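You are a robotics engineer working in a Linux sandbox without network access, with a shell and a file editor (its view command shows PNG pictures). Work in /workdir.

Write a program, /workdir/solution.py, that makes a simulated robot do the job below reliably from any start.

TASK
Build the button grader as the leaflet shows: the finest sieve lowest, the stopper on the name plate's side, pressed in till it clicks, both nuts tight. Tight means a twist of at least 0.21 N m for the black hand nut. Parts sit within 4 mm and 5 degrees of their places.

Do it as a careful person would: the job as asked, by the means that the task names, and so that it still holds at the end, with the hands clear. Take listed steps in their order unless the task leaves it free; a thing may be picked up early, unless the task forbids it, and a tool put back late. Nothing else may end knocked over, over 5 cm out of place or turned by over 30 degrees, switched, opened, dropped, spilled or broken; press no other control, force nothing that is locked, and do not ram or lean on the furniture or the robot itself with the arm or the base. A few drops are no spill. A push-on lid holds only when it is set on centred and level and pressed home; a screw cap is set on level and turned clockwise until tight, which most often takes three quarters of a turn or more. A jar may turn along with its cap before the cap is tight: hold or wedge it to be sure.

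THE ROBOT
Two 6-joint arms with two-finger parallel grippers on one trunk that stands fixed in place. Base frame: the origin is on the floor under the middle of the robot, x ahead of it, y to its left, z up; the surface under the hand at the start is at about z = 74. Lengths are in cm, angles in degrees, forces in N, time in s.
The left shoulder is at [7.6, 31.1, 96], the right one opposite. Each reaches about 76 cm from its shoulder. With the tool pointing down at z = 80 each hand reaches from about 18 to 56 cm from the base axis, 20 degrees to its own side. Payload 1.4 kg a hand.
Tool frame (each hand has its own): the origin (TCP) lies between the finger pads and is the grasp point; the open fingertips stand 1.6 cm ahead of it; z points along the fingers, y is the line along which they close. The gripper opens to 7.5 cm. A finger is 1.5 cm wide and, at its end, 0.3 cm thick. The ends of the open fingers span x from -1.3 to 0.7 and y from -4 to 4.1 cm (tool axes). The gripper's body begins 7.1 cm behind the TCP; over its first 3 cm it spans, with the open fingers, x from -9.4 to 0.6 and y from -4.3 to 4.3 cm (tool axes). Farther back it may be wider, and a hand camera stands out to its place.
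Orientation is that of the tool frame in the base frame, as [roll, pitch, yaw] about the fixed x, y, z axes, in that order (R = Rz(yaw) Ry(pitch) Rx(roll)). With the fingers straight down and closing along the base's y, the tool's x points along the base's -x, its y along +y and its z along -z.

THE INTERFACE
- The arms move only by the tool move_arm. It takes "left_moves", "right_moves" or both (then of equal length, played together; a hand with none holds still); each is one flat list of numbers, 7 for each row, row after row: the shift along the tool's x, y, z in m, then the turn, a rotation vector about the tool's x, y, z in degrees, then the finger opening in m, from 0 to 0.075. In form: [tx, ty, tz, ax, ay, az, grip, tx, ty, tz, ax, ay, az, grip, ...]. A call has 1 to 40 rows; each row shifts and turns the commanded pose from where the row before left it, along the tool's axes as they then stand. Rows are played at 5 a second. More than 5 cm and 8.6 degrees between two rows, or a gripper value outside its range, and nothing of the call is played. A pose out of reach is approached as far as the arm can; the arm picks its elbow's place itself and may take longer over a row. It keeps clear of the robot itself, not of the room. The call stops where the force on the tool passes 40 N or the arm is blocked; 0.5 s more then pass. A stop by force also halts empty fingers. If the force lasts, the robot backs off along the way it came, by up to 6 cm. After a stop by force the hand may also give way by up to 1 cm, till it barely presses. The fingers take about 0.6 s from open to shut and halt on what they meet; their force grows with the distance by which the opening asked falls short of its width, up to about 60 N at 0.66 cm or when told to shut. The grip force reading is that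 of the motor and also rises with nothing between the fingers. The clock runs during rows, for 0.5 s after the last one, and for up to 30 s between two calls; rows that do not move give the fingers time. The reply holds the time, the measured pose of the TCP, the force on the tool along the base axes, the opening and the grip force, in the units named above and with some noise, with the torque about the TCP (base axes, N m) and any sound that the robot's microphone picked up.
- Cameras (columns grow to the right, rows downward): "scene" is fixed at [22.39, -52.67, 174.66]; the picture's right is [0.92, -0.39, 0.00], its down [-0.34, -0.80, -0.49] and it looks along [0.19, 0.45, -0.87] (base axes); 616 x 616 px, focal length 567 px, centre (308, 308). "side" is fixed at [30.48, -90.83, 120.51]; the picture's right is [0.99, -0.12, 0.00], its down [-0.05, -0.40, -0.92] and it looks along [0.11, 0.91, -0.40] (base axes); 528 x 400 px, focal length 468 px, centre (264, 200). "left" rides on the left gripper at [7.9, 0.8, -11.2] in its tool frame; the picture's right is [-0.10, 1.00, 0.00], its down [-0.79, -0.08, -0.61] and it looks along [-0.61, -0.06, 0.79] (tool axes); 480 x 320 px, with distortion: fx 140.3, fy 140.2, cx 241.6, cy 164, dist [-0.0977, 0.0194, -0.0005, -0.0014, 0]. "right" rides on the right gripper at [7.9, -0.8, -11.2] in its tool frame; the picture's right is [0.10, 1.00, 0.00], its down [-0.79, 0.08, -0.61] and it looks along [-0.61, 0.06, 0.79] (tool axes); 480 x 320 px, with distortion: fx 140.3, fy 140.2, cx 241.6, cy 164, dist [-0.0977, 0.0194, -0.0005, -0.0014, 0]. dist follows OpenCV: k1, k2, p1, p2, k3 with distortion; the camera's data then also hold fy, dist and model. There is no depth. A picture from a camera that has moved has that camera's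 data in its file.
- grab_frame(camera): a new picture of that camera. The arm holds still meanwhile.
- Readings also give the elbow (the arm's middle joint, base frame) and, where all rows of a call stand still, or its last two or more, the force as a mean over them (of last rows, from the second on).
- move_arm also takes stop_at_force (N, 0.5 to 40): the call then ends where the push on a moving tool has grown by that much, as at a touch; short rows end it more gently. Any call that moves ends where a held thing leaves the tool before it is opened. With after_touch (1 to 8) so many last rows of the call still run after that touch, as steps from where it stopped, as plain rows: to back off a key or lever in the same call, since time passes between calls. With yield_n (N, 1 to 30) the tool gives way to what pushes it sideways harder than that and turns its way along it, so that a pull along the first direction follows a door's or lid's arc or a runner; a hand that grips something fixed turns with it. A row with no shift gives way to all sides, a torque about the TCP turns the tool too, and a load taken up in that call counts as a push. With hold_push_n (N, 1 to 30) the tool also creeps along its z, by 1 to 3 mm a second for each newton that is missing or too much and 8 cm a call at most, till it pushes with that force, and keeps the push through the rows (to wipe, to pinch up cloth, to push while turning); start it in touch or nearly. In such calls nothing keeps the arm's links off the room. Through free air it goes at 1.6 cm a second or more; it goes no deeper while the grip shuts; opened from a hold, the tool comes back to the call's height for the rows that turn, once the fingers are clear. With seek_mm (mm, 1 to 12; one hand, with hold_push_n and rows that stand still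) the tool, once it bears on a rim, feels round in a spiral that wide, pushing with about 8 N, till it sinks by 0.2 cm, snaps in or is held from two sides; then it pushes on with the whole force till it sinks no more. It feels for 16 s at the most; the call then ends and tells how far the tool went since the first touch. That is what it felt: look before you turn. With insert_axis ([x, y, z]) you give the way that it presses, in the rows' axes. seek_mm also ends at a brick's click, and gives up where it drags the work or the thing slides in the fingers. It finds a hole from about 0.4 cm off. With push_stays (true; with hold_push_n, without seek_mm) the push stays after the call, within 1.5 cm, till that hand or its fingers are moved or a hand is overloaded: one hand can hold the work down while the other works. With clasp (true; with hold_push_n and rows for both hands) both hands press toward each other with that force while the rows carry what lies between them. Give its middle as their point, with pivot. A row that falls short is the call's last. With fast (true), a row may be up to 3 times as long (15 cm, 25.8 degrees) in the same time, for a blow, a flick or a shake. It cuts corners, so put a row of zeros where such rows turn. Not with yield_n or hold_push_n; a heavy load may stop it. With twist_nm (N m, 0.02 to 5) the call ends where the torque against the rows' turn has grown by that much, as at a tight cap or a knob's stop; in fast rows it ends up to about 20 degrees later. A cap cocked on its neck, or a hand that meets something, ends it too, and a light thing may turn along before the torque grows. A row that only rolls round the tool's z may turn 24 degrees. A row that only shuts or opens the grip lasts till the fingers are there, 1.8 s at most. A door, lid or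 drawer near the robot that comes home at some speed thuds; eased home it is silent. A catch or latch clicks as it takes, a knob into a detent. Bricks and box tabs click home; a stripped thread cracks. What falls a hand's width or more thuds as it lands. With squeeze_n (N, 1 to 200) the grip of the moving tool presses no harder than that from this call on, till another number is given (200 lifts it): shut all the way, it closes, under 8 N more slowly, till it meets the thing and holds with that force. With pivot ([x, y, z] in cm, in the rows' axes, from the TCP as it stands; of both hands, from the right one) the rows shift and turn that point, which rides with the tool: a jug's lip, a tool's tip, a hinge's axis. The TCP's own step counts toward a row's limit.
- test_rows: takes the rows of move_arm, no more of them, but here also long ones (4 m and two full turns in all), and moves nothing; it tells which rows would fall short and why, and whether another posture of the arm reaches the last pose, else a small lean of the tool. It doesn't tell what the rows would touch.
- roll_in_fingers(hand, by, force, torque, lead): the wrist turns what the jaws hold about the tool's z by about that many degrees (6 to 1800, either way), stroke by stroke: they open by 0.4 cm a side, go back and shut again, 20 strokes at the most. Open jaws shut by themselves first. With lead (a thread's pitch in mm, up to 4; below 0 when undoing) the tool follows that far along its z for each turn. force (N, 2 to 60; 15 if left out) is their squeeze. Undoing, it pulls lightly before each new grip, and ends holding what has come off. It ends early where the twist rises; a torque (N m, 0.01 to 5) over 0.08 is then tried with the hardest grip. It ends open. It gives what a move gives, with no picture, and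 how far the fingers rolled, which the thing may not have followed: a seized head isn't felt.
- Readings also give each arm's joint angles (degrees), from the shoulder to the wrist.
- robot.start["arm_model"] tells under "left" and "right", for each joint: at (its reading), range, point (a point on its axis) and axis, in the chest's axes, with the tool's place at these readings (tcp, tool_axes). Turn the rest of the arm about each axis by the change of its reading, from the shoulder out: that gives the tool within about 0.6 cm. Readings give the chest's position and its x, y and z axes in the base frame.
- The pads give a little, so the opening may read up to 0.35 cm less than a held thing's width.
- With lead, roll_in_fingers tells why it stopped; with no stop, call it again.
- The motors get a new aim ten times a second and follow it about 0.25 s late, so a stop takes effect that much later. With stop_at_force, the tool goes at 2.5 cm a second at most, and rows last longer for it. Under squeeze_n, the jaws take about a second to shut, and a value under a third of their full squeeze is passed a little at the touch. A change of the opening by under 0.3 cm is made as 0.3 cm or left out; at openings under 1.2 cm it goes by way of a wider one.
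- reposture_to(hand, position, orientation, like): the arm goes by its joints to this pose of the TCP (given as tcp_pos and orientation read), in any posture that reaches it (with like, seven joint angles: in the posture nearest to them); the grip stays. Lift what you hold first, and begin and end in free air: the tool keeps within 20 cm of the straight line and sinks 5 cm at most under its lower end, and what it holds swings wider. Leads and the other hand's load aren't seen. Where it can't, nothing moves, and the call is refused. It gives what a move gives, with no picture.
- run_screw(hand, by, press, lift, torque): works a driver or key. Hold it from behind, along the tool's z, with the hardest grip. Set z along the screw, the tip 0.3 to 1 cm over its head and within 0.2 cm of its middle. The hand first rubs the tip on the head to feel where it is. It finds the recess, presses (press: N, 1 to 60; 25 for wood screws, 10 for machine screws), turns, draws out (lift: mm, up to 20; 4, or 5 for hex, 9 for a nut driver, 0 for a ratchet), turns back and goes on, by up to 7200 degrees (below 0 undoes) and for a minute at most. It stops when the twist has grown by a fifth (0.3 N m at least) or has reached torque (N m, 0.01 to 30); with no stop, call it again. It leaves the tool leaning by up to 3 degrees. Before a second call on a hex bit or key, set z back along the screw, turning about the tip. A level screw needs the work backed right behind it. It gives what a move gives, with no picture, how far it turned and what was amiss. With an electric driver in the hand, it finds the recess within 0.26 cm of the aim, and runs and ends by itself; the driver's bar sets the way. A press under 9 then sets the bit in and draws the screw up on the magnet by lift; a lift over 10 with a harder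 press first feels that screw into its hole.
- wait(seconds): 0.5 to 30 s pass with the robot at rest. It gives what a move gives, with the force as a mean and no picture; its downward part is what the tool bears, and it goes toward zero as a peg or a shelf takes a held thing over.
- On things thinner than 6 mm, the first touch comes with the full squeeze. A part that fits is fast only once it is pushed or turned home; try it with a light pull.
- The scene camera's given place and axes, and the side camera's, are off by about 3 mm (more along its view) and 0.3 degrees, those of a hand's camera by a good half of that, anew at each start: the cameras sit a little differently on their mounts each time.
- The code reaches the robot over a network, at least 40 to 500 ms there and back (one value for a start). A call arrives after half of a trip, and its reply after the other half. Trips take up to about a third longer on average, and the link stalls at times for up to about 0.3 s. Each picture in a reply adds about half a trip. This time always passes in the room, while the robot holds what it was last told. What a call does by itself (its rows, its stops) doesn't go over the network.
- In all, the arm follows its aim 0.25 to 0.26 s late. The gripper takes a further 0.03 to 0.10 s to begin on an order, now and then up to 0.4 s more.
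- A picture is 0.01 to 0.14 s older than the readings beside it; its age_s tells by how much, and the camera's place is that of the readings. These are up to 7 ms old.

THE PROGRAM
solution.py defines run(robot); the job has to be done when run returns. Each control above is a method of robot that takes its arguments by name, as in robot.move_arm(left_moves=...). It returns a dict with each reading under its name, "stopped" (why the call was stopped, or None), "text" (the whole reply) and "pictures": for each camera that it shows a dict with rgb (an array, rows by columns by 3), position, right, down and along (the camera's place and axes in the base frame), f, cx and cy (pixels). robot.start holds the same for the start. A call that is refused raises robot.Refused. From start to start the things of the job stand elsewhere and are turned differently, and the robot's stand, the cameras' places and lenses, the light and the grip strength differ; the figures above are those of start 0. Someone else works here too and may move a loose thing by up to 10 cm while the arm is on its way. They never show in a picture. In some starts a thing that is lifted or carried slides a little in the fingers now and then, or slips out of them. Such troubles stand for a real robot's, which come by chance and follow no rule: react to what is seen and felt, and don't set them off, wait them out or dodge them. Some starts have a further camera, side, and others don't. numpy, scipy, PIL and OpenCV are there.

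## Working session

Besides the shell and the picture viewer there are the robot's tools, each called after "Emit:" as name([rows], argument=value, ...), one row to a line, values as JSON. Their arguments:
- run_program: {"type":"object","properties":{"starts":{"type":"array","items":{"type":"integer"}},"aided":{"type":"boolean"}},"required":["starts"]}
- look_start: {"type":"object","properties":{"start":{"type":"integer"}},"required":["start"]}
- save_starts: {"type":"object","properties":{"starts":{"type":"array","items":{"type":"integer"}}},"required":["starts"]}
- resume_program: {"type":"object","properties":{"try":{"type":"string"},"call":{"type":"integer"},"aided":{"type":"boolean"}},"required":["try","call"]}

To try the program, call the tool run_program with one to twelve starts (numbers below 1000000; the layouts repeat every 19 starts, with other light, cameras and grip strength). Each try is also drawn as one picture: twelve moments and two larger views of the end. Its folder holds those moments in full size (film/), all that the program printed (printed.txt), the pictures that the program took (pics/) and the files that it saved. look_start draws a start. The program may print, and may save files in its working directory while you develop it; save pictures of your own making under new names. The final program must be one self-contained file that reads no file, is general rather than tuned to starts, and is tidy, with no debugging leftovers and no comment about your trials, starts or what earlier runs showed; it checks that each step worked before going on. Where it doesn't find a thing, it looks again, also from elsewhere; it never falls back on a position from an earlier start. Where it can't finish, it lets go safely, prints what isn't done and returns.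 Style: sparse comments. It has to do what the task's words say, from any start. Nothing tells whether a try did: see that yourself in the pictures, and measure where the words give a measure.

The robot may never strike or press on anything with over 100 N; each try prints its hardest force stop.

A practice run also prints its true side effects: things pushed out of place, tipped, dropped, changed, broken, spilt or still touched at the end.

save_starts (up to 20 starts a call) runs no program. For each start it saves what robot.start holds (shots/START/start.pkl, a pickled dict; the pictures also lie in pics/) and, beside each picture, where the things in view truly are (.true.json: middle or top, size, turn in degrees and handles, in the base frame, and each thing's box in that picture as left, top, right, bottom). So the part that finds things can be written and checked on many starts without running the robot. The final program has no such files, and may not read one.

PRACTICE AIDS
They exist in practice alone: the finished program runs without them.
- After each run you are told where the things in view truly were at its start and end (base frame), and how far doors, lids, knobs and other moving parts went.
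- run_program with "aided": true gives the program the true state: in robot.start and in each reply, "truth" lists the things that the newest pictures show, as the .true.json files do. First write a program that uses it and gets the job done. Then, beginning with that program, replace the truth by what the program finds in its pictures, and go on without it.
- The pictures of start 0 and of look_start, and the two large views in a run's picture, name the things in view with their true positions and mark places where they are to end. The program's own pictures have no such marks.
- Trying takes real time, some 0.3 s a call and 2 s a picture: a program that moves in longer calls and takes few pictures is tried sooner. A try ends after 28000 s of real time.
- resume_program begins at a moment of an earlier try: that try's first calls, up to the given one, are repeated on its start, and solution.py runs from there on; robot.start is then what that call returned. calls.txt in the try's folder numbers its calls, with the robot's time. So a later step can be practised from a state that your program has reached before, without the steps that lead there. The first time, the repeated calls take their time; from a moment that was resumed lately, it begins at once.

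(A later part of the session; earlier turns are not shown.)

```bash
cd /workdir && cat src/a_head.py src/b_kin.py src/c_model.py
```

```text
"""Builds the button grader: pan, five sieves, lid, stopper, cross bar, buffers and nuts."""
import collections
import contextlib
import copy
import functools
import itertools
import re

import cv2
import numpy as np
from scipy import fft
from scipy.sparse.csgraph import dijkstra
from scipy.spatial import ConvexHull
from scipy.spatial.transform import Rotation

TABLE = 74.0
UP = np.array([0.0, 0.0, 1.0])
HANDS = ("left", "right")


class Trouble(Exception):
    """A step did not work out."""


class NoWay(Trouble):
    """No clear path was found."""


# ---------------------------------------------------------------- poses (cm, degrees)

def rot(vector):
    return cv2.Rodrigues(np.radians(np.asarray(vector, float)))[0]


def rotvec(R):
    return Rotation.from_matrix(R).as_rotvec(degrees=True)


def pose(p=(0, 0, 0), R=None):
    T = np.eye(4)
    T[:3, 3] = p
    if R is not None:
        T[:3, :3] = R
    return T


def flat(x, y, z, yaw=0.0):
    return pose((x, y, z), rot((0, 0, yaw)))


def inv(T):
    return pose(-T[:3, :3].T @ T[:3, 3], T[:3, :3].T)


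def apply(T, P):
    return np.asarray(P, float) @ T[:3, :3].T + T[:3, 3]


def twist(x):
    return pose(x[:3], rot(x[3:]))


def untwist(T):
    return np.r_[T[:3, 3], rotvec(T[:3, :3])]


def shifted(T, d):
    return pose(d) @ T


def raised(T, height):
    return shifted(T, (0, 0, height))


def yaw_of(T):
    return np.degrees(np.arctan2(T[1, 0], T[0, 0]))


def lean_of(T):
    return np.degrees(np.arccos(np.clip(T[2, 2], -1, 1)))


def wrap(angle, period=360.0):
    return (angle + period / 2) % period - period / 2


def norm(v):
    return np.linalg.norm(v, axis=-1)


def unit(v):
    return v / np.maximum(norm(v), 1e-9)[..., None]


def tool_poses(c):
    """From x, y, z, heading, tilt and side lean: fingers down, the camera behind them, tips swung forward by tilt."""
    c = np.asarray(c, float)
    T = np.zeros(c.shape[:-1] + (4, 4)) + np.eye(4)
    R = Rotation.from_euler("ZYX", (c[..., 3:] * (1, -1, 1)).reshape(-1, 3), degrees=True).as_matrix()
    T[..., :3, :3], T[..., :3, 3] = R.reshape(c.shape[:-1] + (3, 3)) * (-1, 1, -1), c[..., :3]
    return T


def coordinates(T):
    angles = Rotation.from_matrix(T[..., :3, :3].reshape(-1, 3, 3) * (-1, 1, -1)).as_euler("ZYX", degrees=True)
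    return np.concatenate([T[..., :3, 3], angles.reshape(T.shape[:-2] + (3,)) * (1, -1, 1)], -1)


# ---------------------------------------------------------------- arm geometry

LINKS = ((0, 0, 0), (2, 0, 0), (0, 0, 26.4), (24.5, 0, 6), (7.4, 0, 0), (0, 0, 0))
AXES = (2, 1, 1, 1, 2, 0)
FLANGE = pose((16.63, 0, -4.4), np.array([[0, 0, 1.0], [0, 1, 0], [-1, 0, 0]]))
LOWEST = np.array([-100, -60, 30, -86, -80, -116.0])
HIGHEST = np.array([100, 105, 165, 86, 80, 116.0])
MASSES = ((1, (0, 0, 13), 1.2), (2, (12, 0, 5), 1.0), (3, (4, 0, 2), 0.45), (4, (2, 0, 0), 0.4), (5, (8, 0, -0.5), 0.7))


def link_frames(q):
    """Frames of the six links and the tool, from the shoulder, for any array of joint angles."""
    a = np.radians(q - np.array([0, 0, 90, 0, 0, 0]))
    T, frames = np.eye(4), []
    for j, (offset, axis) in enumerate(zip(LINKS, AXES)):
        M = np.zeros(a.shape[:-1] + (4, 4)) + pose(offset)
        u, v = (axis + 1) % 3, (axis + 2) % 3
        M[..., u, u] = M[..., v, v] = np.cos(a[..., j])
        M[..., v, u] = np.sin(a[..., j])
        M[..., u, v] = -M[..., v, u]
        T = T @ M
        frames.append(T)
    return frames + [T @ FLANGE]


def joint_angles(T):
    """Inverse of link_frames; a pose out of reach gives a straight elbow."""
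    F = T @ inv(FLANGE)
    w = F[..., :3, 3]
    turn = np.arctan2(w[..., 1], w[..., 0])
    c, s = np.cos(turn)[..., None], np.sin(turn)[..., None]
    out, across, up = c * F[..., 0, :3] + s * F[..., 1, :3], c * F[..., 1, :3] - s * F[..., 0, :3], F[..., 2, :3]
    pitch = np.arctan2(-up[..., 0], out[..., 0])
    r = norm(w[..., :2]) - 2 - 7.4 * np.cos(pitch)
    h = w[..., 2] + 7.4 * np.sin(pitch)
    upper, fore = 26.4, np.hypot(24.5, 6)
    bend = np.arccos(np.clip((r * r + h * h - upper ** 2 - fore ** 2) / (2 * upper * fore), -1, 1))
    shoulder = np.arctan2(r, h) - np.arctan2(fore * np.sin(bend), upper + fore * np.cos(bend))
    elbow = bend + np.arctan2(6, 24.5)
    return np.degrees(np.stack([turn, shoulder, elbow, pitch + np.pi / 2 - shoulder - elbow,
                                np.arcsin(np.clip(across[..., 0], -1, 1)),
                                np.arctan2(-across[..., 2], across[..., 1])], -1))


def gravity_torques(q):
    frames = link_frames(q)
    torque = np.zeros(q.shape)
    for link, centre, mass in MASSES:
        P = frames[link][..., :3, :] @ np.r_[centre, 1]
        for j in range(1, min(link, 4) + 1):
            lever, axis = P - frames[j][..., :3, 3], frames[j][..., :3, AXES[j]]
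            torque[..., j] += 0.0981 * mass * (lever[..., 0] * axis[..., 1] - lever[..., 1] * axis[..., 0])
    return torque


# ---------------------------------------------------------------- shapes of the things

# Lightness, redness and blueness against the table's: of a top face, then of a side face.
PAINTS = dict(
    table=(0, 0, 0, 0, 0, 0), white=(0.18, -0.08, 0.25, -0.26, -0.05, 0.17),
    red=(-0.52, 0.72, -0.32, -1.05, 0.9, -0.5), yellow=(-0.13, 0.09, -0.85, -0.92, 0.17, -1.4),
    green=(-0.51, -0.55, 0.09, -1.05, -0.66, 0.03), blue=(-0.46, -0.36, 1.05, -1.06, -0.47, 1.25),
    black=(-0.85, -0.06, 0.24, -1.4, -0.04, 0.17), mesh=(-0.3, -0.07, 0.23, -0.6, -0.04, 0.1),
    floor=(-0.4, -0.1, 0.29, -0.6, -0.05, 0.15), walnut=(-0.7, 0.25, -0.24, -1.12, 0.26, -0.38),
    pine=(-0.17, 0.12, -0.29, -0.5, 0.13, -0.33), handle=(-0.63, 0.3, -0.4, -1.2, 0.34, -0.6),
    frame=(-0.25, -0.06, 0.27, -0.7, 0.03, 0.1), rod=(-0.3, -0.05, 0.17, -0.48, 0.04, -0.02),
    bar=(0.1, -0.1, 0.32, -0.29, -0.02, 0.08), hole=(-0.7, -0.03, 0.1, -0.7, -0.03, 0.1),
    rubber=(-0.25, -0.09, 0.29, -0.68, -0.03, 0.1), orange=(-0.39, 0.64, -0.7, -0.97, 0.7, -0.95),
    brass=(-0.3, 0.08, -0.55, -0.7, 0.15, -0.8), plate=(-0.3, 0.02, -0.03, -0.3, 0.02, -0.03),
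    nut=(-0.85, -0.04, 0.13, -1.3, -0.02, 0.08), robot=(-1.0, -0.05, 0.2, -1.2, -0.05, 0.2))
PAINT = {name: k for k, name in enumerate(PAINTS)}
TOP_TONE, SIDE_TONE = np.split(np.array(list(PAINTS.values())), 2, 1)
SHINY = np.isin(list(PAINTS), ("mesh", "frame", "rod", "bar", "hole", "brass", "plate"))
TONE_SPREAD = np.c_[0.27 + 0.15 * SHINY, (0.05, 0.07) + 0.25 * np.abs(TOP_TONE[:, 1:]) + (0.03, 0.1) * np.abs(TOP_TONE[:, :1])]
TONE_SPREAD[PAINT["nut"]] = (0.42, 0.1, 0.25)

TRAYS = ("white", "red", "yellow", "green", "blue", "black")
NESTING = TRAYS + ("lid",)
KIT = dict(dict.fromkeys(TRAYS[1:] + ("base", "white", "lid", "bar", "stopper"), 1), nut=2, buffer=2)
ROD_X, ROD_SHOULDER, ROD_TOP = 9.2, 21.5, 24.7
PITCH, DECK, HOLE_Y = 2.5, 3.2, -3.0


def box(x, y, heights, paint, at=(0, 0)):
    return np.array([[-x, -y], [x, -y], [x, y], [-x, y]], float) + at, heights, paint


def disc(r, heights, paint, at=(0, 0)):
    a = np.arange(24) * np.pi / 12
    return np.c_[np.cos(a), np.sin(a)] * r * 1.005 + at, heights, paint


def walls(heights, paint):
    return [box(5.69, 0.4, heights, paint, (0, s * 5.29)) for s in (1, -1)] + \
           [box(0.4, 5.69, heights, paint, (s * 5.29, 0)) for s in (1, -1)]


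class Shape:
    """Convex solids for casting rays, and points along their edges."""

    def __init__(self, prisms=(), hulls=()):
        self.solids, corners, edges = [], [], []
        for outline, (low, high), paint in prisms:
            following = np.roll(outline, -1, 0)
            along = unit(following - outline)
            normal = np.c_[along[:, 1], -along[:, 0], 0 * along[:, 0]]
            offsets = np.r_[(normal[:, :2] * outline).sum(1), high, -low]
            self.solids.append((np.vstack([normal, UP, -UP]), offsets, PAINT[paint]))
            for j, (a, b) in enumerate(zip(outline, following)):
                corners += [(*a, low), (*a, high)]
                edges.append((np.r_[a, high], np.r_[b, high], normal[j], UP))
                if high - low > 0.05:
                    edges.append((np.r_[a, low], np.r_[b, low], normal[j], -UP))
                    edges.append((np.r_[a, low], np.r_[a, high], normal[j], normal[j - 1]))
        for points in hulls:
            planes = np.unique(ConvexHull(points).equations.round(4), axis=0)
            self.solids.append((planes[:, :3], -planes[:, 3], PAINT["robot"]))
            corners += list(points)
        rows = []
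        for a, b, one, other in edges:
            count = int(np.ceil(norm(b - a) / 0.3))
            rows += [np.r_[a + (b - a) * (j + 0.5) / count, (b - a) / count, one, other] for j in range(count)]
        self.points, self.steps, self.face_a, self.face_b = np.split(np.reshape(rows, (-1, 12)), 4, 1)
        self.rank = np.arange(len(rows)) * 0.618034 % 1
        self.low, self.high = np.min(corners, 0), np.max(corners, 0)
        self.middle = (self.low + self.high) / 2
        self.radius = norm(corners - self.middle).max()


def make_shapes():
    rods = [disc(r, heights, paint, (s * ROD_X, 0)) for s in (1, -1) for r, heights, paint in (
        (1.03, (DECK, 3.67), "frame"), (0.68, (DECK, ROD_SHOULDER), "rod"), (0.38, (ROD_SHOULDER, ROD_TOP), "rod"))]
    parts = {kind: walls((0.5, 3.0), kind) + [box(4.89, 4.89, (0, 0.85), "floor" if kind == "white" else "mesh")]
             for kind in TRAYS}
    parts.update(
        base=[box(11.47, 6.97, (0.35, DECK), "walnut"), box(5.55, 0.01, (0.76, 2.77), "plate", (0, -6.98))]
        + walls((DECK, 3.8), "frame") + rods,
        lid=[box(5.7, 5.7, (0.5, 1.35), "pine"), box(2.95, 1.04, (1.35, 3.0), "handle"),
             disc(1.2, (1.35, 1.36), "hole", (0, HOLE_Y))],
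        bar=[box(10.79, 1.09, (0, 1.2), "bar")] + [disc(0.45, (1.2, 1.21), "hole", (s * ROD_X, 0)) for s in (1, -1)],
        buffer=[disc(1.08, (0, 1.0), "rubber"), disc(0.45, (1.0, 1.01), "hole")],
        nut=[disc(1.46, (0.6, 1.6), "nut"), disc(0.78, (1.6, 1.61), "brass"), disc(0.38, (1.6, 1.62), "nut")],
        stopper=[disc(1.48, (0.8, 2.02), "orange"), disc(1.07, (0, 0.8), "orange")])
    return {kind: Shape(prisms) for kind, prisms in parts.items()}


SHAPES = make_shapes()

# Upright blocks that stand for the things as obstacles: x, half length, half width, rounding, bottom, top.
BLOCKS = dict({kind: [(0, 5.7, 5.7, 0, 0, 3.0)] for kind in TRAYS},
              base=[(0, 11.5, 7, 0, 0, 3.8)] + [(s * ROD_X, 0, 0, r, 0, top) for s in (1, -1)
                                                for r, top in ((0.7, ROD_SHOULDER), (0.4, ROD_TOP))],
              lid=[(0, 5.7, 5.7, 0, 0, 1.4), (0, 3, 1.05, 0, 0, 3.1)], bar=[(0, 10.8, 1.1, 0, 0, 1.2)],
              handle=[(0, 3, 1.05, 0, 0, 3.1)],
              buffer=[(0, 0, 0, 1.1, 0, 1.0)], nut=[(0, 0, 0, 1.5, 0, 1.6)], stopper=[(0, 0, 0, 1.5, 0, 2.2)])


@functools.lru_cache(None)
def gripper_shape(width):
    finger = ((0.8, -0.1, 1.7), (-1.4, -0.1, 1.7), (0.8, 0.4, 1.7), (-1.4, 0.4, 1.7), (0.9, -0.1, -7), (0.9, 2.4, -7),
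              (0.9, 2.2, -5.2), (-9.4, -0.1, -5), (-9.4, 1.5, -5), (-9.4, -0.1, -7), (-9.4, 2, -7))
    return Shape(hulls=[[(x, s * (width / 2 + y), z) for x, y, z in finger] for s in (1, -1)] + [
        list(itertools.product((0.9, -9.4), (-4.6, 4.6), (-6.2, -10))),
        list(itertools.product((-1.2, -7.6), (-3.2, 3.2), (-10, -25)))])


class Body:
    """A frame that hangs on another one, or on the room."""
    size = 6

    def __init__(self, T=None, parent=None, kind=None, shape=None):
        self.T = np.eye(4) if T is None else T
        self.parent, self.kind, self.shape = parent, kind, SHAPES.get(kind, shape)

    @property
    def W(self):
        return self.T if self.parent is None else self.parent.W @ self.T

    def chain(self):
        return [self] + (self.parent.chain() if self.parent else [])

    def motion(self):
        """Velocity at the room's origin and spin (radians) for a unit of each unknown."""
        W = self.W
        axes, spins = W[:3, :3].T, np.radians(W[:3, :3].T)
        return np.block([[axes, 0 * axes], [np.cross(W[:3, 3], spins), spins]]).T

    def nudge(self, x):
        self.T = self.T @ twist(x)


class Linkage(Body):
    """The joints of an arm: they stand off their readings and sag under weight."""
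    size = 12

    def __init__(self, shoulder):
        super().__init__(parent=shoulder)
        self.error, self.q = np.r_[np.zeros(6), 0, 0.045, 0.048, 0.2, 0.93, 0], None

    def true_angles(self, q):
        return q + self.error[:6] + self.error[6:] * gravity_torques(q)

    def read_angles(self, true):
        return true - self.error[:6] - self.error[6:] * gravity_torques(true - self.error[:6])

    def set(self, q):
        self.q = q
        self.frames = link_frames(self.true_angles(q))
        self.T = self.frames[-1]

    def motion(self):
        frames = self.parent.W @ np.array(self.frames[:6])
        spins = np.radians(frames[np.arange(6), :3, AXES])
        joints = np.c_[np.cross(frames[:, :3, 3], spins), spins].T
        return np.c_[joints, joints * gravity_torques(self.q)]

    def nudge(self, x):
        self.error = self.error + x
        self.set(self.q)
```

```bash
cd /workdir && cat src/d_vision.py src/e_find.py
```

```text
# ---------------------------------------------------------------- fitting shapes to pictures

OPPONENT = np.array([[1 / 3, 1 / 3, 1 / 3], [1.2, -1.2, 0], [-0.75, -0.75, 1.5]])


def tones(rgb):
    """Lightness, redness and blueness, in which a change of light is only a shift."""
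    return np.log(np.maximum(rgb, 0) + 12.0) @ OPPONENT.T


def shade(paint, slope):
    return SIDE_TONE[paint] + (TOP_TONE - SIDE_TONE)[paint] * np.clip(slope, 0, 1)[..., None]


def likeness(tone, paint, slope=1.0):
    return np.exp(-0.5 * (((tone - shade(paint, np.asarray(slope))) / TONE_SPREAD[paint]) ** 2).sum(-1))


def camera_pose(picture):
    u, _, vt = np.linalg.svd(np.c_[picture["right"], picture["down"], picture["along"]])
    return pose(picture["position"], u @ vt)


class View:
    def __init__(self, picture, camera):
        self.camera, self.light, self.robot = camera, np.zeros(3), []
        self.rgb = np.asarray(picture["rgb"], np.float32)
        self.focal = np.array([picture["f"], picture.get("fy", picture["f"])])
        self.centre = np.array([picture["cx"], picture["cy"]]) - 0.5
        self.dist = np.asarray(picture.get("dist", np.zeros(5)), float)

    def lens(self, Q):
        x = np.clip(Q[..., :2] / np.maximum(Q[..., 2:], 1e-3), -9, 9)
        a, b, k = x[..., :1], x[..., 1:], self.dist
        r = a * a + b * b
        skew = np.concatenate([2 * k[2] * a * b + k[3] * (r + 2 * a * a), k[2] * (r + 2 * b * b) + 2 * k[3] * a * b], -1)
        return (x * (1 + k[0] * r + k[1] * r * r + k[4] * r ** 3) + skew) * self.focal + self.centre

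    def project(self, P):
        return self.lens(apply(inv(self.camera.W), P))

    def inside(self, uv):
        return ((uv > 3) & (uv < np.array(self.rgb.shape[1::-1]) - 4)).all(-1)

    def pixels(self, uv):
        uv = uv.astype(np.float32)
        return cv2.remap(self.rgb, uv[..., 0], uv[..., 1], cv2.INTER_CUBIC, borderMode=cv2.BORDER_REPLICATE)

    def sample(self, P):
        """The tones at a grid of points in the room, and which of them lie in the picture."""
        Q = apply(inv(self.camera.W), P)
        uv = self.lens(Q)
        return tones(self.pixels(uv)) - self.light, self.inside(uv) & (Q[..., 2] > 1.5)

    def rays(self, step):
        """A point on the line of sight of every so many pixels."""
        uv = grid(np.arange(0.0, self.rgb.shape[0], step), np.arange(0.0, self.rgb.shape[1], step), 0)[..., 1::-1]
        x = cv2.undistortPoints(((uv - self.centre) / self.focal).reshape(-1, 1, 2), np.eye(3), self.dist)[:, 0]
        return apply(self.camera.W, np.c_[x, np.ones(len(x))]).reshape(*uv.shape[:2], 3)

    def expect(self, P, scene):
        """Distance, paint and slope of what the picture should show in the direction of each point."""
        eye = self.camera.W[:3, 3]
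        return [x.reshape(P.shape[:-1]) for x in cast(eye, unit(P.reshape(-1, 3) - eye), scene + self.robot)]

    def bare_table(self, P, scene):
        return self.expect(P, scene)[1] == PAINT["table"]

    def measure_light(self, scene):
        self.light = np.zeros(3)
        P = grid(np.arange(33.0, 63), np.arange(-48.0, 56), TABLE)
        tone, shown = self.sample(P)
        tone = tone[shown & self.bare_table(P, scene)]
        self.light = np.median(tone, 0) if len(tone) > 30 else np.median(tones(self.rgb[:100]), (0, 1))

    def prefers(self, scene, other, body):
        """By how much the colours round a body agree better with one scene than with another, and on how many pixels."""
        eye, middle, s = self.camera.W[:3, 3], apply(body.W, body.shape.middle), np.linspace(-1, 1, 60)
        P = middle + grid(s, s, 0) @ np.linalg.svd((middle - eye)[None])[2][::-1] * body.shape.radius
        tone, shown = self.sample(P)
        (_, paint, slope), (_, paint2, slope2) = self.expect(P[shown], scene), self.expect(P[shown], other)
        gain = (likeness(tone[shown], paint, slope) - likeness(tone[shown], paint2, slope2))[paint != paint2]
        area = (self.focal[0] * body.shape.radius / 30 / norm(middle - eye)) ** 2
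        return np.array([gain.sum(), len(gain)]) * area


def grid(xs, ys, z):
    return np.stack(np.broadcast_arrays(xs[:, None], ys[None], float(z)), -1)


def cast(eye, rays, scene):
    """Distance, paint and upward slope of the face that each ray meets first."""
    depth = np.where(rays[:, 2] < -1e-3, (TABLE - eye[2]) / np.minimum(rays[:, 2], -1e-3), 1e4)
    paint, slope = np.zeros(len(rays), int), np.ones(len(rays))
    for body in scene:
        W, shape = body.W, body.shape
        origin, local = apply(inv(W), eye), rays @ W[:3, :3]
        middle = shape.middle - origin
        near = np.flatnonzero(middle @ middle - (local @ middle) ** 2 < shape.radius ** 2)
        for normals, offsets, own in shape.solids if len(near) else ():
            rate = local[near] @ normals.T + 1e-12
            crossing = (offsets - normals @ origin) / rate
            entries = np.where(rate < 0, crossing, -1e9)
            entry = entries.max(1)
            hit = (entry > 0) & (entry < depth[near]) & (entry < np.where(rate > 0, crossing, 1e9).min(1))
            k = near[hit]
            depth[k], paint[k], slope[k] = entry[hit], own, normals[entries[hit].argmax(1)] @ W[2, :3]
    return depth, paint, slope


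class Edges:
    """Points on the edges of bodies that a view should show, and the like edges near them in its picture."""

    def __init__(self, view, bodies, scene, reach):
        self.view, self.bodies = view, bodies
        lens = view.camera.W
        eye, found = lens[:3, 3], []
        for k, body in enumerate(bodies):
            shape, W = body.shape, body.W
            sight = apply(inv(W), eye) - shape.points
            a, b = (sight * shape.face_a).sum(1) > 0, (sight * shape.face_b).sum(1) > 0
            chosen = np.flatnonzero((a != b) | (a & b & ((shape.face_a * shape.face_b).sum(1) < 0.5)))
            local, step = shape.points[chosen], shape.steps[chosen] @ W[:3, :3].T
            P = apply(W, local)
            uv = view.project(P)
            run = view.project(P + 0.1 * step) - uv
            keep = view.inside(uv) & ((P - eye) @ lens[:3, 2] > 1.5) & (shape.rank[chosen] < norm(run) * 4)
            found.append(np.c_[np.full(len(P), k), local, P, step, uv, unit(run)[:, ::-1] * (-1, 1)][keep])
        owner, local, P, step, uv, across = np.split(np.vstack(found), (1, 4, 7, 10, 12), 1)
        side = unit(np.cross(P - eye, step))
        scale = ((view.project(P + 0.01 * side) - uv) * across).sum(1) / 0.01 + 1e-9
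        half = 0.5 * side / scale[:, None]
        depth, paint, slope = view.expect(np.array([P - half, P + half]), scene)
        expected = shade(paint, slope)
        contrast, rod = expected[1] - expected[0], (paint == PAINT["rod"]).sum(0) == 1
        keep = (depth.min(0) > norm(P - eye) - 0.25 - 3 / np.abs(scale)) & ((norm(contrast) > 0.12) | rod) \
            & (paint != PAINT["robot"]).all(0)
        self.owner, self.local, self.uv, self.across = owner[keep, 0].astype(int), local[keep], uv[keep], across[keep]
        self.match = np.zeros(keep.sum())
        if keep.any():
            self.search(contrast[keep], paint[:, keep], rod[keep], reach)

    def search(self, contrast, paint, rod, reach):
        s = np.arange(-reach - 2, reach + 2.01, 0.5)
        across = self.across[:, None]
        line, along = self.uv[:, None] + s[:, None] * across, across[..., ::-1] * (1, -1)
        profile = sum(self.view.pixels(line + k * along) for k in (-0.8, 0, 0.8)) / 3
        steep, tone, s = norm(profile[:, 4:-2] - profile[:, 2:-4]), tones(profile), s[4:-4]
        weight = np.where(SHINY[paint].any(0)[:, None, None], (0.3, 1, 1), 1.0)
        seen, wanted = (tone[:, 7:-1] - tone[:, 1:-7]) * weight, contrast[:, None] * weight
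        agreement = (unit(seen) * unit(wanted)).sum(-1)
        in_shadow = np.where((paint[0] == paint[1])[:, None], -0.7 * agreement, -1)
        like = np.clip((np.maximum(agreement, in_shadow) - 0.35) / 0.45, 0, 1) \
            * np.clip((norm(seen) / (norm(wanted) + 1e-6) - 0.12) / 0.33, 0, 1)
        before, here, after = steep[:, :-2], steep[:, 1:-1], steep[:, 2:]
        quality = np.where(rod[:, None], 0.6, like) * np.clip((here - 3) / 12, 0, 1) * ((here > before) & (here >= after))
        offset = s + 0.25 * np.clip((before - after) / np.minimum(before - 2 * here + after, -1e-6), -1, 1)
        best = np.argsort(-quality * (1 - 0.3 * np.abs(s) / reach), 1)[:, :3]
        self.offset, self.quality = np.take_along_axis(offset, best, 1), np.take_along_axis(quality, best, 1)

    def equations(self, spread):
        """For each body: normal equations for its motion against the camera."""
        if not len(self.owner):
            return
        W = np.array([body.W for body in self.bodies])[self.owner]
        P = np.einsum("nij,nj->ni", W[:, :3, :3], self.local) + W[:, :3, 3]
        uv = self.view.project(P[:, None] + 0.01 * np.eye(4)[:, 1:])
        x = ((uv - self.uv[:, None]) * self.across[:, None]).sum(-1)
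        gradient, error = (x[:, 1:] - x[:, :1]) / 0.01, x[:, :1] - self.offset
        belief = self.quality * np.exp(-0.5 * (error / spread) ** 2)
        weight = self.quality * belief / (belief.sum(1, keepdims=True) + 0.25) / (1.6 * spread) ** 2
        self.match = (np.minimum(2 * self.quality, 1) * np.exp(-0.5 * error ** 2)).max(1)
        rows = np.c_[gradient, np.cross(P, gradient)]
        for k in np.unique(self.owner):
            own = self.owner == k
            yield self.bodies[k], rows[own].T @ (rows * weight.sum(1)[:, None])[own], rows[own].T @ (weight * error).sum(1)[own]

    def support(self, body):
        """How many edge points of the body should show, and how many of them do."""
        own = self.owner == self.bodies.index(body)
        return np.array([own.sum(), self.match[own].sum()])


class Belief:
    """A Kalman filter over the places of all things and the errors of arms and cameras."""

    def __init__(self):
        self.slots, self.cov = {}, np.zeros((0, 0))

    def reset(self, body, sigma):
        if body not in self.slots:
            self.slots[body] = slice(len(self.cov), len(self.cov) + body.size)
            self.cov = np.pad(self.cov, (0, body.size))
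        self.loosen(body, sigma, 0.0)

    def loosen(self, body, sigma, keep=1.0, about=None):
        """Adds doubt along and about the body's axes, or those of another body."""
        k, ways = self.slots[body], np.diag(sigma)
        if about:
            ways = np.linalg.solve(body.motion(), about.motion()) @ ways
        self.cov[k] *= keep
        self.cov[:, k] *= keep
        self.cov[k, k] += ways @ ways.T

    def coupling(self, body, other, motions):
        J = np.zeros((6, len(self.cov)))
        for sign, chain in ((1, body.chain()), (-1, other.chain() if other else ())):
            for link in chain:
                if link in self.slots:
                    if link not in motions:
                        motions[link] = link.motion()
                    J[:, self.slots[link]] += sign * motions[link]
        return J

    def doubt(self, body, other=None):
        """Standard deviations of a body's pose against another, in its own axes."""
        J = np.linalg.solve(body.motion(), self.coupling(body, other, {}))
        return np.sqrt(np.abs(np.diag(J @ self.cov @ J.T)))

    def shift(self, x):
        for body, k in self.slots.items():
            if np.abs(x[k]).max() > 1e-9:
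                body.nudge(x[k])

    def fit(self, views, bodies, scene, reaches):
        """Moves everything till the edges of the bodies lie on those in the pictures; returns their support."""
        n = len(self.cov)
        moved, eye, slack = np.zeros(n), np.eye(n), np.diag(np.square([0.015] * 3 + [0.1] * 3))
        for reach in reaches:
            edges = [Edges(view, bodies, scene, reach) for view in views]
            for spread in np.geomspace(0.7 * reach, max(0.2 * reach, 0.5), 4):
                H, g, motions = np.zeros((n, n)), np.zeros(n), {}
                for seen in edges:
                    for body, A, b in seen.equations(spread):
                        J = self.coupling(body, seen.view.camera, motions)
                        wanted, got = seen.support(body)
                        trust = 1.0 if reach > reaches[-1] else np.clip(got / wanted / 0.2 - 1, 0, 1)
                        soften = trust * np.linalg.inv(np.eye(6) + A @ motions[body] @ slack @ motions[body].T)
                        H, g = H + J.T @ soften @ A @ J, g + J.T @ soften @ b
                total = self.cov @ np.linalg.solve(eye + H @ self.cov, H @ moved - g)
                self.shift(total - moved)
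                moved = total
        cov = np.linalg.solve(eye + self.cov @ H, self.cov)
        self.cov, self.edges = (cov + cov.T) / 2, edges
        return {body: sum(seen.support(body) for seen in edges) for body in bodies}


# ---------------------------------------------------------------- finding things

# Height of the top face, its paints, and the turn after which it looks the same.
LOOKS = dict({kind: (3.0, (kind,), 90) for kind in TRAYS}, white=(3.0, ("white", "floor"), 90),
             base=(3.3, ("walnut", "frame"), 180), lid=(1.8, ("pine", "handle"), 180), bar=(1.2, ("bar",), 180),
             stopper=(2.1, ("orange",), 1), nut=(1.6, ("nut", "brass"), 1), buffer=(1.0, ("rubber",), 1))


@functools.lru_cache(None)
def stencils(kind, yaw, cell):
    """Seen from above: the weights of each paint of a thing, then of the table round it."""
    n = int((norm(SHAPES[kind].high[:2]) + 1.5) / cell)
    P, eye = grid(np.arange(-n, n + 1) * cell, np.arange(-n, n + 1) * cell, TABLE), np.array([0, 0, 3e3])
    paint = cast(eye, unit(P.reshape(-1, 3) - eye), [Body(flat(0, 0, TABLE, yaw), kind=kind)])[1].reshape(P.shape[:2])
    away = cv2.distanceTransform((paint == 0).astype(np.uint8), cv2.DIST_L2, 3) * cell
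    masks = [paint == PAINT[name] for name in LOOKS[kind][1]] + [(away > 0.35) & (away < 1.25)]
    return np.float32([mask[::-1, ::-1] / mask.sum() for mask in masks])


def resemblance(view, kind, P, cell):
    """For each point of a grid: how much the picture looks like a thing there, at which yaw, and the view's say."""
    _, paints, period = LOOKS[kind]
    tone, shown = view.sample(P)
    size = [fft.next_fast_len(n + 64, True) for n in shown.shape]
    maps = fft.rfft2(np.float32([likeness(tone, PAINT[name]) * shown for name in paints + ("table",)]).round(3), size)
    best, turn = np.zeros((2,) + shown.shape)
    for yaw in range(0, period, 6 if kind == "bar" else 10):
        weights = stencils(kind, yaw, cell)
        n = weights.shape[1] // 2
        *fills, margin = fft.irfft2(maps * fft.rfft2(weights, size), size)[:, n:n + P.shape[0], n:n + P.shape[1]]
        score = fills[0] * (0.5 + fills[-1] if len(fills) > 1 else 1) * (0.15 + margin)
        best, turn = np.maximum(best, score), np.where(score > best, yaw, turn)
    return best, turn, shown * (view.focal[0] / norm(P - view.camera.W[:3, 3])) ** 2


def candidates(views, kind, others, count):
    """Likely places of a kind of thing, each with the view that shows it; those on which the views agree come first."""
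    cell = 0.45 if SHAPES[kind].radius > 3 else 0.3
    P = grid(np.arange(10, 92, cell), np.arange(-62, 82, cell), TABLE + LOOKS[kind][0])
    scores, turns, says = np.stack([resemblance(view, kind, P, cell) for view in views], 1)
    for body in others:
        scores[:, (np.abs(apply(inv(body.W), P)[..., :2]) < body.shape.high[:2] + 0.5).all(-1)] = 0
    agreed = (says * [cv2.dilate(score, np.ones((9, 9))) for score in scores]).sum(0) / (says.sum(0) + 5)
    found = []
    for view, score, turn in zip(views, scores * agreed, turns):
        for _ in range(count):
            k = np.unravel_index(score.argmax(), score.shape)
            if score[k] > 0.003:
                found.append((score[k], view, flat(*P[k][:2], TABLE, turn[k])))
            score[norm(P - P[k]) < 1 + SHAPES[kind].high[1]] = 0
    return [entry[1:] for entry in sorted(found, key=lambda entry: -entry[0])]


def unexplained(view, kind, scene, table):
    """For every other pixel: the depth of the known scene, and how much better a kind of thing suits its colour."""
    tone, P, eye = tones(view.rgb[::2, ::2]) - view.light, view.rays(2), view.camera.W[:3, 3]
    depth, paint, slope = view.expect(P, scene)
    own = np.max([likeness(tone, PAINT[name], s) for name in LOOKS[kind][1] for s in (0, 0.5, 1)], 0)
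    own *= lookup(table, eye + unit(P - eye) * depth[..., None]) > 0
    return depth, cv2.GaussianBlur(own - likeness(tone, paint, slope), (3, 3), 0)


def tumbled(views, kind, still, table, start):
    """Poses at any height and lean in which a thing covers unexplained colour, bred from random ones near the start."""
    shape, random = SHAPES[kind], np.random.default_rng(len(still))
    core = random.uniform(shape.low, shape.high, (3000, 3))
    core = core[np.any([(core @ normals.T < offsets - 0.15).all(1) for normals, offsets, paint in shape.solids
                        if list(PAINTS)[paint] in LOOKS[kind][1]], 0)][:70]
    charts = [(view, *unexplained(view, kind, still, table)) for view in views]

    def worth(places, turns):
        P = places[:, None] + core @ turns.transpose(0, 2, 1)
        total = -20 * np.maximum(TABLE - P[..., 2], 0)
        for view, depth, gain in charts:
            uv = view.project(P)
            v, u = np.moveaxis(np.clip(np.round(uv[..., ::-1] / 2).astype(int), 0, np.array(gain.shape) - 1), -1, 0)
            total += gain[v, u] * view.inside(uv) * (norm(P - view.camera.W[:3, 3]) < depth[v, u] + 0.5)
        return total.mean(1) - 0.1 * np.maximum(norm(places[:, :2] - start[:2]) - 15, 0)

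    def turning(count, sigma):
        return Rotation.from_rotvec(random.normal(0, sigma, (count, 3)), degrees=True).as_matrix()

    places = np.c_[random.normal(start[:2], 8, (30000, 2)), TABLE + np.minimum(random.exponential(5, 30000), 24)]
    turns = turning(30000, (22, 22, 0)) @ turning(30000, (0, 0, 180))
    values = np.concatenate([worth(places[k:k + 3000], turns[k:k + 3000]) for k in range(0, 30000, 3000)])
    best = np.argsort(-values)[:60]
    places, turns, values = places[best], turns[best], values[best]
    for sigma in np.geomspace(2, 0.15, 30):
        near = np.repeat(places, 30, 0) + random.normal(0, sigma * 0.6, (1800, 3))
        turned = turning(1800, 6 * sigma) @ np.repeat(turns, 30, 0)
        brood = worth(near, turned).reshape(60, 30)
        better, child = brood.max(1) > values, np.arange(60) * 30 + brood.argmax(1)
        places[better], turns[better], values[better] = near[child[better]], turned[child[better]], brood.max(1)[better]
    found = []
    for k in np.argsort(-values):
        if all(norm(places[k] - W[:3, 3]) + 0.1 * norm(rotvec(turns[k].T @ W[:3, :3])[:2]) > 2 for W in found):
            found.append(pose(places[k], turns[k]))
    return found[:5]
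```

```bash
cd /workdir && cat src/f_arm.py src/g_world.py
```

```text
# ---------------------------------------------------------------- an arm with soft, sticking joints

STICKING = np.array([0.42, 0.65, 0.5, 0.38, 0.35, 0.36])
JITTER = np.array([0.1, 0.18, 0.24, 0.2, 0.14, 0.12])
JOINT_SETS = np.array(list(itertools.product((0, 1), repeat=6)))
STIFFNESS = np.radians([80, 80, 80, 10, 10, 10])
BACKLASH = 0.18
WEIGHTS = dict(dict.fromkeys(TRAYS, 1.2), lid=1.0, bar=1.2)
WOBBLE = np.array([0.08] * 3 + [0.15] * 3)
STRIDE = np.array([2.6, 2.6, 2.2, 6.5, 5.0, 5.0])
ARM_BALLS = [(1, (0, 0, 20), 4.5), (2, (0, 0, 0), 5.0), (2, (3, 0, 3), 4.7)] + [(2, (x, 0, 6), 4.2) for x in range(6, 23, 3)] \
    + [(2, (24.5, 0, 6), 4.8), (3, (3.7, 0, 0), 4.2), (3, (4, 0, 3.5), 4.2), (3, (7.4, 0, 3.5), 4.2), (3, (7.2, 0, 7.3), 3.6),
       (4, (0, 0, 0), 4.2)]


@functools.lru_cache(None)
def tool_balls(width):
    """Balls (x, y, z, radius) that fill the gripper and its camera."""
    balls = [(-4.4, 0, z, 3.4) for z in (-12, -15)] + [(0.5, 0, -12.5, 1.6), (3, 0, -13, 1.5), (5.5, 0, -13, 1.5)]
    balls += [(8.5, y, -12, 1.7) for y in (-0.8, 0.8)]
    balls += [(x, y, -8.5, 1.5) for x in (-8.1, -5.6, -3.2, -0.7) for y in (-2.9, -1, 1, 2.9)]
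    for z, r in ((1.35, 0.25), (0.3, 0.35), (-1, 0.5), (-2.4, 0.7), (-4, 0.95), (-5.8, 1.15)):
        far = max(-1.3 - 1.2 * (1.6 - z), -9.4) + r
        balls += [(x, s * (width / 2 + r), z, r) for x in np.linspace(far, 0.7 - r, 2 + int(-far / 2)) for s in (1, -1)]
    return np.array(balls)


def read_pose(reply, name):
    return pose(reply[name + "_tcp_pos"], Rotation.from_euler("xyz", reply[name + "_orientation"], degrees=True).as_matrix())


class Arm:
    def __init__(self, name, belief, start):
        self.name, self.belief, self.side = name, belief, 1 if name == "left" else -1
        self.origin = pose(np.round(start["chest position"]) + (6, 30 * self.side, 0))
        self.shoulder = Body(self.origin @ twist(np.array([0, 0, 0, 0, -0.8, 0])))
        self.linkage = Linkage(self.shoulder)
        self.hand = Body(parent=self.linkage)
        self.command = read_pose(start, name)
        self.camera = Body(inv(self.command) @ camera_pose(start["pictures"][name]), self.hand)
        belief.reset(self.shoulder, (1.2, 0.4, 0.3, 0.3, 0.6, 0.3))
        belief.reset(self.linkage, (0.4, 0.5, 0.7, 3, 2, 3, 0, 0.03, 0.03, 0.2, 0.4, 0))
        belief.reset(self.hand, WOBBLE)
        belief.reset(self.camera, [0.17] * 3 + [0.2] * 3)
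        self.linkage.set(joint_angles(inv(self.origin) @ self.command))
        self.pushing, self.grip, self.last_grip, self.held, self.failed = np.zeros(6), 7.5, 7.5, None, []
        self.adrift, self.trail = False, np.zeros((0, 6))
        self.forget()
        self.read(start)

    def read(self, reply, route=()):
        """Takes in a reply; the first joint's link trails its motor by a backlash."""
        before = self.linkage.q
        q = joint_angles(inv(self.origin) @ read_pose(reply, self.name))
        turn = before[0]
        if len(route):
            turn = route[-1][0]
        q[0] = np.clip(turn, q[0] - BACKLASH, q[0] + BACKLASH)
        keep = np.exp(-norm(q - before) / 25 - 0.1 * (len(route) > 0))
        self.hand.T = twist(keep * untwist(self.hand.T))
        self.belief.loosen(self.hand, WOBBLE * np.sqrt(1 - keep ** 2), keep)
        self.linkage.set(q)
        self.width, self.torque = reply[self.name + "_gripper_width"], np.array(reply[self.name + "_torque"])
        self.hand.shape = gripper_shape(round(self.width, 1))

    @property
    def place(self):
        return coordinates(self.hand.W)

    @property
    def lag(self):
        """How far the joints stand behind their command."""
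        return joint_angles(inv(self.origin) @ self.command) - self.linkage.q

    def rough_angles(self, T):
        return joint_angles(inv(self.shoulder.W) @ T @ inv(self.hand.T))

    def angles(self, T):
        """The joint readings at which the tool is truly at T."""
        return self.linkage.read_angles(self.rough_angles(T))

    def jacobian(self, point):
        """Shift of a point that rides on the tool, and turn, for a degree of each joint."""
        motion = self.linkage.motion()[:, :6]
        return np.vstack([motion[:3] + np.cross(motion[3:].T, point).T, np.degrees(motion[3:])])

    def lead_for(self, q, force):
        """By how much the command must lead each joint for the tool to bear its load and push with this force."""
        frames = link_frames(q)
        axes = np.stack([frame[..., :3, axis] for frame, axis in zip(frames, AXES)], -2)
        points = np.stack([frame[..., :3, 3] for frame in frames[:6]], -2)
        moments = np.cross(frames[6][..., None, :3, 3] - points, force)
        if self.held:
            moments += np.cross((frames[6] @ self.held.T)[..., None, :3, 3] - points, WEIGHTS.get(self.held.kind, 0.15) * UP)
        return (axes * moments).sum(-1) / 100 / STIFFNESS

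    def give(self, q, push):
        """How far the command must lie beyond the tool for a push downward."""
        return norm((link_frames(q + self.lead_for(q, -push * UP))[-1] - link_frames(q)[-1])[..., :3, 3])

    def trim(self, T, weights):
        """Joint angles that come near T by moving only the joints that gain more than they jitter, and the error now."""
        J = self.jacobian((self.held or self.hand).W[:3, 3]) * np.array(weights)[:, None]
        error = J @ (self.angles(T) - self.linkage.q)
        some = J * JOINT_SETS[:, None]
        steps = np.linalg.solve(some.transpose(0, 2, 1) @ some + 5e-4 * np.eye(6), (error @ some)[..., None])[..., 0]
        cost = norm(steps @ J.T - error) ** 2 + 5e-4 * norm(steps) ** 2 + JOINT_SETS @ (norm(J.T) * JITTER) ** 2
        return self.linkage.q + steps[cost.argmin()], norm(error)

    def frames(self, q):
        return [self.shoulder.W @ frame for frame in link_frames(self.linkage.true_angles(q))]

    def balls(self, q, width, load=None):
        frames, tool = self.frames(q), tool_balls(round(width, 1))
        if load is not None:
            tool = np.vstack([tool, np.c_[load, np.zeros(len(load))]])
        links = np.stack([frames[k][..., :3, :] @ np.r_[centre, 1] for k, centre, _ in ARM_BALLS], -2)
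        hand = np.einsum("...ij,nj->...ni", frames[-1][..., :3, :3], tool[:, :3]) + frames[-1][..., None, :3, 3]
        return np.concatenate([links, hand], -2), np.r_[[ball[2] for ball in ARM_BALLS], tool[:, 3]]

    def route(self, places, pace=1.0):
        """Joint angles, row by row, along straight legs through the places."""
        here, route = self.place, []
        for there in places:
            count = int(1.3 * norm((there - here) / STRIDE) / pace) + 1
            s = np.arange(1, count + 1) / count
            s -= 0.1 * np.sin(2 * np.pi * s) * (count > 3)
            route += list(self.angles(tool_poses(here + s[:, None] * (there - here))))
            here = there
        return route

    def rows(self, route, force):
        """Rows (in cm) whose command leads each joint by as much as it sticks; a joint that is to stay is not led."""
        rows = [[0] * 6 + [self.grip]] * 2 * (self.grip != self.last_grip)
        last, command, self.pushing, self.last_grip = self.linkage.q, self.command, np.zeros(6), self.grip
        for q in route:
            self.pushing = np.clip(self.pushing + (q - last) / 0.12, -1, 1)
            self.force += unit(force - self.force) * min(norm(force - self.force), 3.0)
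            aim = q + self.lead[:, 0] + self.pushing * self.lead[:, 1] + self.lead_for(q, self.force)
            target, last = self.origin @ link_frames(np.clip(aim, LOWEST - 1.5, HIGHEST + 1.5))[-1], q
            step = untwist(inv(command) @ target)
            for left in range(int(max(norm(step[:3]) / 4.5, norm(step[3:]) / 8)) + 1, 0, -1):
                step = untwist(inv(command) @ target) / left
                rows.append([*step, self.grip])
                command = command @ twist(step)
        return rows + [[0] * 6 + [self.grip]]

    def forget(self):
        """The lead that each joint needs has a steady part and one against the way it moves."""
        self.lead, self.lead_cov, self.force = np.c_[np.zeros(6), STICKING], np.zeros((6, 2, 2)), np.zeros(3)
        self.unsettle(3, 0.7)

    def unsettle(self, steady, sticking=0.0):
        self.lead_cov += np.diag([steady, sticking]) ** 2 * JITTER[:, None, None] ** 2

    def learn(self, before):
        """After a move through free air: a Kalman step on the leads."""
        moved = self.linkage.q - before
        self.unsettle(min(0.3 + 0.05 * norm(moved), 2.5), min(0.08 + 0.01 * norm(moved), 0.5))
        way = np.where(np.abs(self.pushing) > 0.95, self.pushing * (moved * self.pushing > -0.05),
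                       np.sign(moved) * (np.abs(moved) > 0.25) * (norm(moved) < 3))
        shown = np.c_[np.abs(way), way]
        link = np.einsum("jab,jb->ja", self.lead_cov, shown)
        gain = link / ((link * shown).sum(1) + JITTER ** 2)[:, None]
        surprise = self.lag - self.lead_for(self.linkage.q, self.force) - (self.lead * shown).sum(1)
        self.lead += gain * np.clip(surprise, -1.5, 1.5)[:, None]
        self.lead_cov -= gain[:, :, None] * link[:, None]
        self.lead = np.c_[np.clip(self.lead[:, 0], -2.5, 2.5), np.clip(self.lead[:, 1], 0.5 * STICKING, 1.7 * STICKING)]


# ---------------------------------------------------------------- the room as the robot knows it

FLAT = np.array([1, 1, 0.02, 0.1, 0.1, 3])
FREE = np.array([1, 1, 1, 4, 4, 4])
WIDE, NARROW = (20, 12, 7, 4, 2.5), (8, 4, 2.5)
MISTAKES = dict(bar=(pose((2.5, 0, 0)), pose((-2.5, 0, 0))), lid=(flat(0, 0, 0, 90), flat(0, 0, 0, -90)))
Fit = collections.namedtuple("Fit", "score merit thing")
MAP_X, MAP_Y = np.arange(0.0, 100), np.arange(-70.0, 90)
# The shelf that carries the arms.
SHELF_EDGE, SHELF_TOP = 16.0, 85.6
SHELF = Body(shape=Shape(hulls=[list(itertools.product((0, SHELF_EDGE), (-43, 43), (79.6, SHELF_TOP)))]))


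class World:
    def __init__(self, robot):
        self.robot, self.belief, self.things, self.views = robot, Belief(), [], []
        self.arms = {name: Arm(name, self.belief, robot.start) for name in HANDS}
        self.cameras = {name: arm.camera for name, arm in self.arms.items()}
        for name, picture in robot.start["pictures"].items():
            if name not in self.cameras:
                self.cameras[name] = Body(camera_pose(picture))
                self.belief.reset(self.cameras[name], (0.4, 0.4, 0.7, 0.35, 0.35, 0.35))
        self.table = self.tall = self.support = None
        self.lost, self.latched = {}, False

    @property
    def scene(self):
        return self.things + [arm.hand for arm in self.arms.values()] + [SHELF]

    @property
    def standing(self):
        return [thing for thing in self.things if thing.chain()[-1].kind]

    def all(self, kind):
        return [thing for thing in self.things if thing.kind == kind]

    def other(self, arm):
        return self.arms["left" if arm.name == "right" else "right"]

    def hang(self, thing, parent, W, sigma):
        thing.parent, thing.T = parent, W if parent is None else inv(parent.W) @ W
        self.belief.reset(thing, sigma)

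    def listen(self, reply):
        """Notes the sounds of the stopper going in and coming loose."""
        for sound in re.findall(r"\b(snap|click|pop)", reply["text"].partition("heard")[2]):
            self.latched = sound != "pop"
        return reply

    def look(self, *names):
        """Takes pictures and fits all known things to them; returns the views and each thing's support."""
        views = [View(self.listen(self.robot.grab_frame(camera=name))["pictures"][name], self.cameras[name]) for name in names]
        self.support = {}
        if self.things:
            doubt = max(self.belief.doubt(view.camera, self.things[0])[3:].max() for view in views)
            self.support = self.belief.fit(views, self.things, self.scene, WIDE if doubt > 1.2 else NARROW)
        for name, view in zip(names, views):
            view.measure_light(self.scene)
            self.views.append((name, view, view.camera.W, {arm: (arm.linkage.q, arm.hand.shape) for arm in self.arms.values()}))
        del self.views[:-20]
        return views, self.support

    def recall(self, count):
        """The last views with the grippers as they then stood; those of the survey are placed anew."""
        recalled = []
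        for name, view, W, postures in self.views[-count:]:
            hands = {arm.name: Body(arm.frames(q)[-1], shape=shape) for arm, (q, shape) in postures.items()}
            if self.table is None:
                W = hands[name].W @ self.cameras[name].T if name in hands else self.cameras[name].W
            view = copy.copy(view)
            view.camera, view.robot = Body(W), [*hands.values(), SHELF]
            recalled.append(view)
        return recalled

    def judge(self, kind, W, views, still, free=False):
        """The best fit that begins at W or at a place easily mistaken for it."""
        fits = [fit_alone(Body(W, kind=kind), views, still, free)]
        if fits[0].score > 0.5:
            fits += [fit_alone(Body(fits[0].thing.W @ T, kind=kind), views, still, free) for T in MISTAKES.get(kind, ())]
        return max(fits, key=lambda fit: fit.merit + 0.1 * (fit is fits[0]))

    def has_rival(self, thing):
        """Whether the last view shows the thing better at another place."""
        views, still = self.recall(1), [other for other in self.standing if other is not thing]
        own = self.judge(thing.kind, thing.W, views, still)
        off = inv(own.thing.W) @ thing.W
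        if norm(off[:3, 3]) > 0.8 or thing.kind == "lid" and abs(yaw_of(off)) > 45:
            return True
        rivals = [self.judge(thing.kind, W, views, still) for _, W in candidates(views, thing.kind, still, 2)
                  if norm((W - thing.W)[:3, 3]) < 14]
        return any(rival.score > max(own.score + 0.1, 1) and norm((rival.thing.W - own.thing.W)[:3, 3]) > 0.6 for rival in rivals)

    def turn_round(self, thing, views):
        """Settles which way round the name plate or the lid's hole is."""
        turned = Body(thing.W @ flat(0, 0, 0, 180), kind=thing.kind)
        still = [other for other in self.standing if other is not thing]
        if sum(view.prefers(still + [turned], still + [thing], thing)[0] for view in views) > 0:
            self.hang(thing, None, turned.W, 0.2 * freedom(thing))

    def flat_fits(self, kind, views):
        fits, still = [], self.standing
        for first, W in candidates(views, kind, still, 3):
            if all(norm((W - fit.thing.W)[:3, 3]) > 2 or fit.score < 1 for fit in fits):
                fits.append(self.judge(kind, W, sharpest(views, W, first), still))
                if len(fits) == 10 or sum(fit.score > 1.5 for fit in fits) == KIT[kind] - len(self.all(kind)):
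                    break
        return fits

    def free_fit(self, kind, views, lost, more):
        """The best fit for a thing that was lost, and may have come to rest there or on other things near by."""
        still, places, random = self.standing, [lost] + more, np.random.default_rng(len(views))
        if SHAPES[kind].radius > 3:
            places += tumbled(sharpest(views, flat(*lost[:2, 3], TABLE)), kind, still, self.table, lost[:3, 3])
        fits = [self.judge(kind, W, sharpest(views, W), still, True) for W in places]
        for k in range(24 * (SHAPES[kind].radius > 3)):
            W = sorted(fits, key=lambda fit: -fit.merit)[k % 3].thing.W @ twist(random.normal(0, FREE * (1.3, 1.3, 1, 2, 2, 1)))
            fits.append(fit_alone(Body(W, kind=kind), sharpest(views, W), still, True))
        W = max(fits, key=lambda fit: fit.merit).thing.W
        return self.judge(kind, flat(*W[:2, 3], TABLE, yaw_of(W)) if on_table(W) else W, sharpest(views, W), still, not on_table(W))

    def search(self, kinds, count, least=1.0):
        """Looks in the last views for the missing things of these kinds."""
        views = self.recall(count)
        for kind in (kind for kind in kinds if len(self.all(kind)) < KIT[kind]):
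            fits = sorted(self.flat_fits(kind, views), key=lambda fit: -fit.merit)
            if kind in self.lost and not (fits and fits[0].score > 1.5):
                large = SHAPES[kind].radius > 3
                free = self.free_fit(kind, views, self.lost[kind], [fit.thing.W for fit in fits[:2] if large])
                fits = [free] if large else fits + [free]
            for score, _, thing in fits:
                twins = self.all(kind)
                if score > least and len(twins) < KIT[kind] and all(norm((thing.W - twin.W)[:3, 3]) > 2 for twin in twins):
                    self.things.append(thing)
                    self.belief.reset(thing, 0.7 * freedom(thing))
                    if kind in ("base", "lid"):
                        self.turn_round(thing, views)

    def map_table(self):
        """Where the bare table is, and how far each spot is from tall things behind the work."""
        P = grid(MAP_X, MAP_Y, TABLE)
        yes, no = np.zeros((2,) + P.shape[:2])
        for view in self.recall(len(self.views)):
            tone, shown = view.sample(P)
            weight = shown * view.bare_table(P, self.things) / norm(P - view.camera.W[:3, 3]) ** 2
            like = likeness(tone * (0.7, 1, 1), PAINT["table"]) > 0.25
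            yes, no = yes + weight * like, no + weight * ~like
        table = yes > 0.6 * no
        for thing in self.things:
            table |= (np.abs(apply(inv(thing.W), P)[..., :2]) < thing.shape.high[:2] + 0.5).all(-1)
        foreign = cv2.morphologyEx(np.uint8(~table), cv2.MORPH_OPEN, np.ones((6, 6)))
        self.table = cv2.distanceTransform(1 - foreign, cv2.DIST_L2, 5) - 1
        self.tall = cv2.distanceTransform(1 - foreign * (P[..., 0] > 50), cv2.DIST_L2, 5) - 0.5


def on_table(W):
    return W[2, 3] < TABLE + 0.6 and lean_of(W) < 3


def freedom(thing):
    return (FLAT if on_table(thing.W) else FREE) * (1, 1, 1, 1, 1, 1.5 * (thing.shape.radius > 3))


def fit_alone(thing, views, still, free):
    """Fits a proposed thing, flat or free to lean; its score is over 1 where edges and colours both agree."""
    own, scene, edges = Belief(), still + [thing], np.zeros(2)
    own.reset(thing, 2 * (FREE if free else FLAT) * (1, 1, 1, 1, 1, 1.5 * (thing.shape.radius > 3)))
    for k, some in enumerate([views] if free else [[view] for view in views]):
        own.loosen(thing, 0.15 * FLAT)
        edges += own.fit(some, [thing], scene, (4, 2.5) if k else (10, 6, 4, 2.5))[thing]
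    colours = sum(view.prefers(scene, still, thing) for view in views)
    scores = edges[1] / (edges[0] + 8) / 0.45, colours[0] / (colours[1] + 10) / 0.2
    return Fit(min(scores), 2 * scores[0] + min(scores[1], 2), thing)


def sharpest(views, W, first=None):
    return sorted(views, key=lambda view: blur(view, W) * (view is not first))[:4]


def blur(view, W):
    """Centimetres to a pixel at a place; huge where the view does not hold it."""
    Q = apply(inv(view.camera.W), W[:3, 3])
    return norm(Q) / view.focal[0] if Q[2] > 2 and view.inside(view.lens(Q)) else 1e3


def lookup(chart, P):
    i, j = (np.clip(np.round(P[..., k] - axis[0]).astype(int), 0, len(axis) - 1) for k, axis in enumerate((MAP_X, MAP_Y)))
    return chart[i, j]
```

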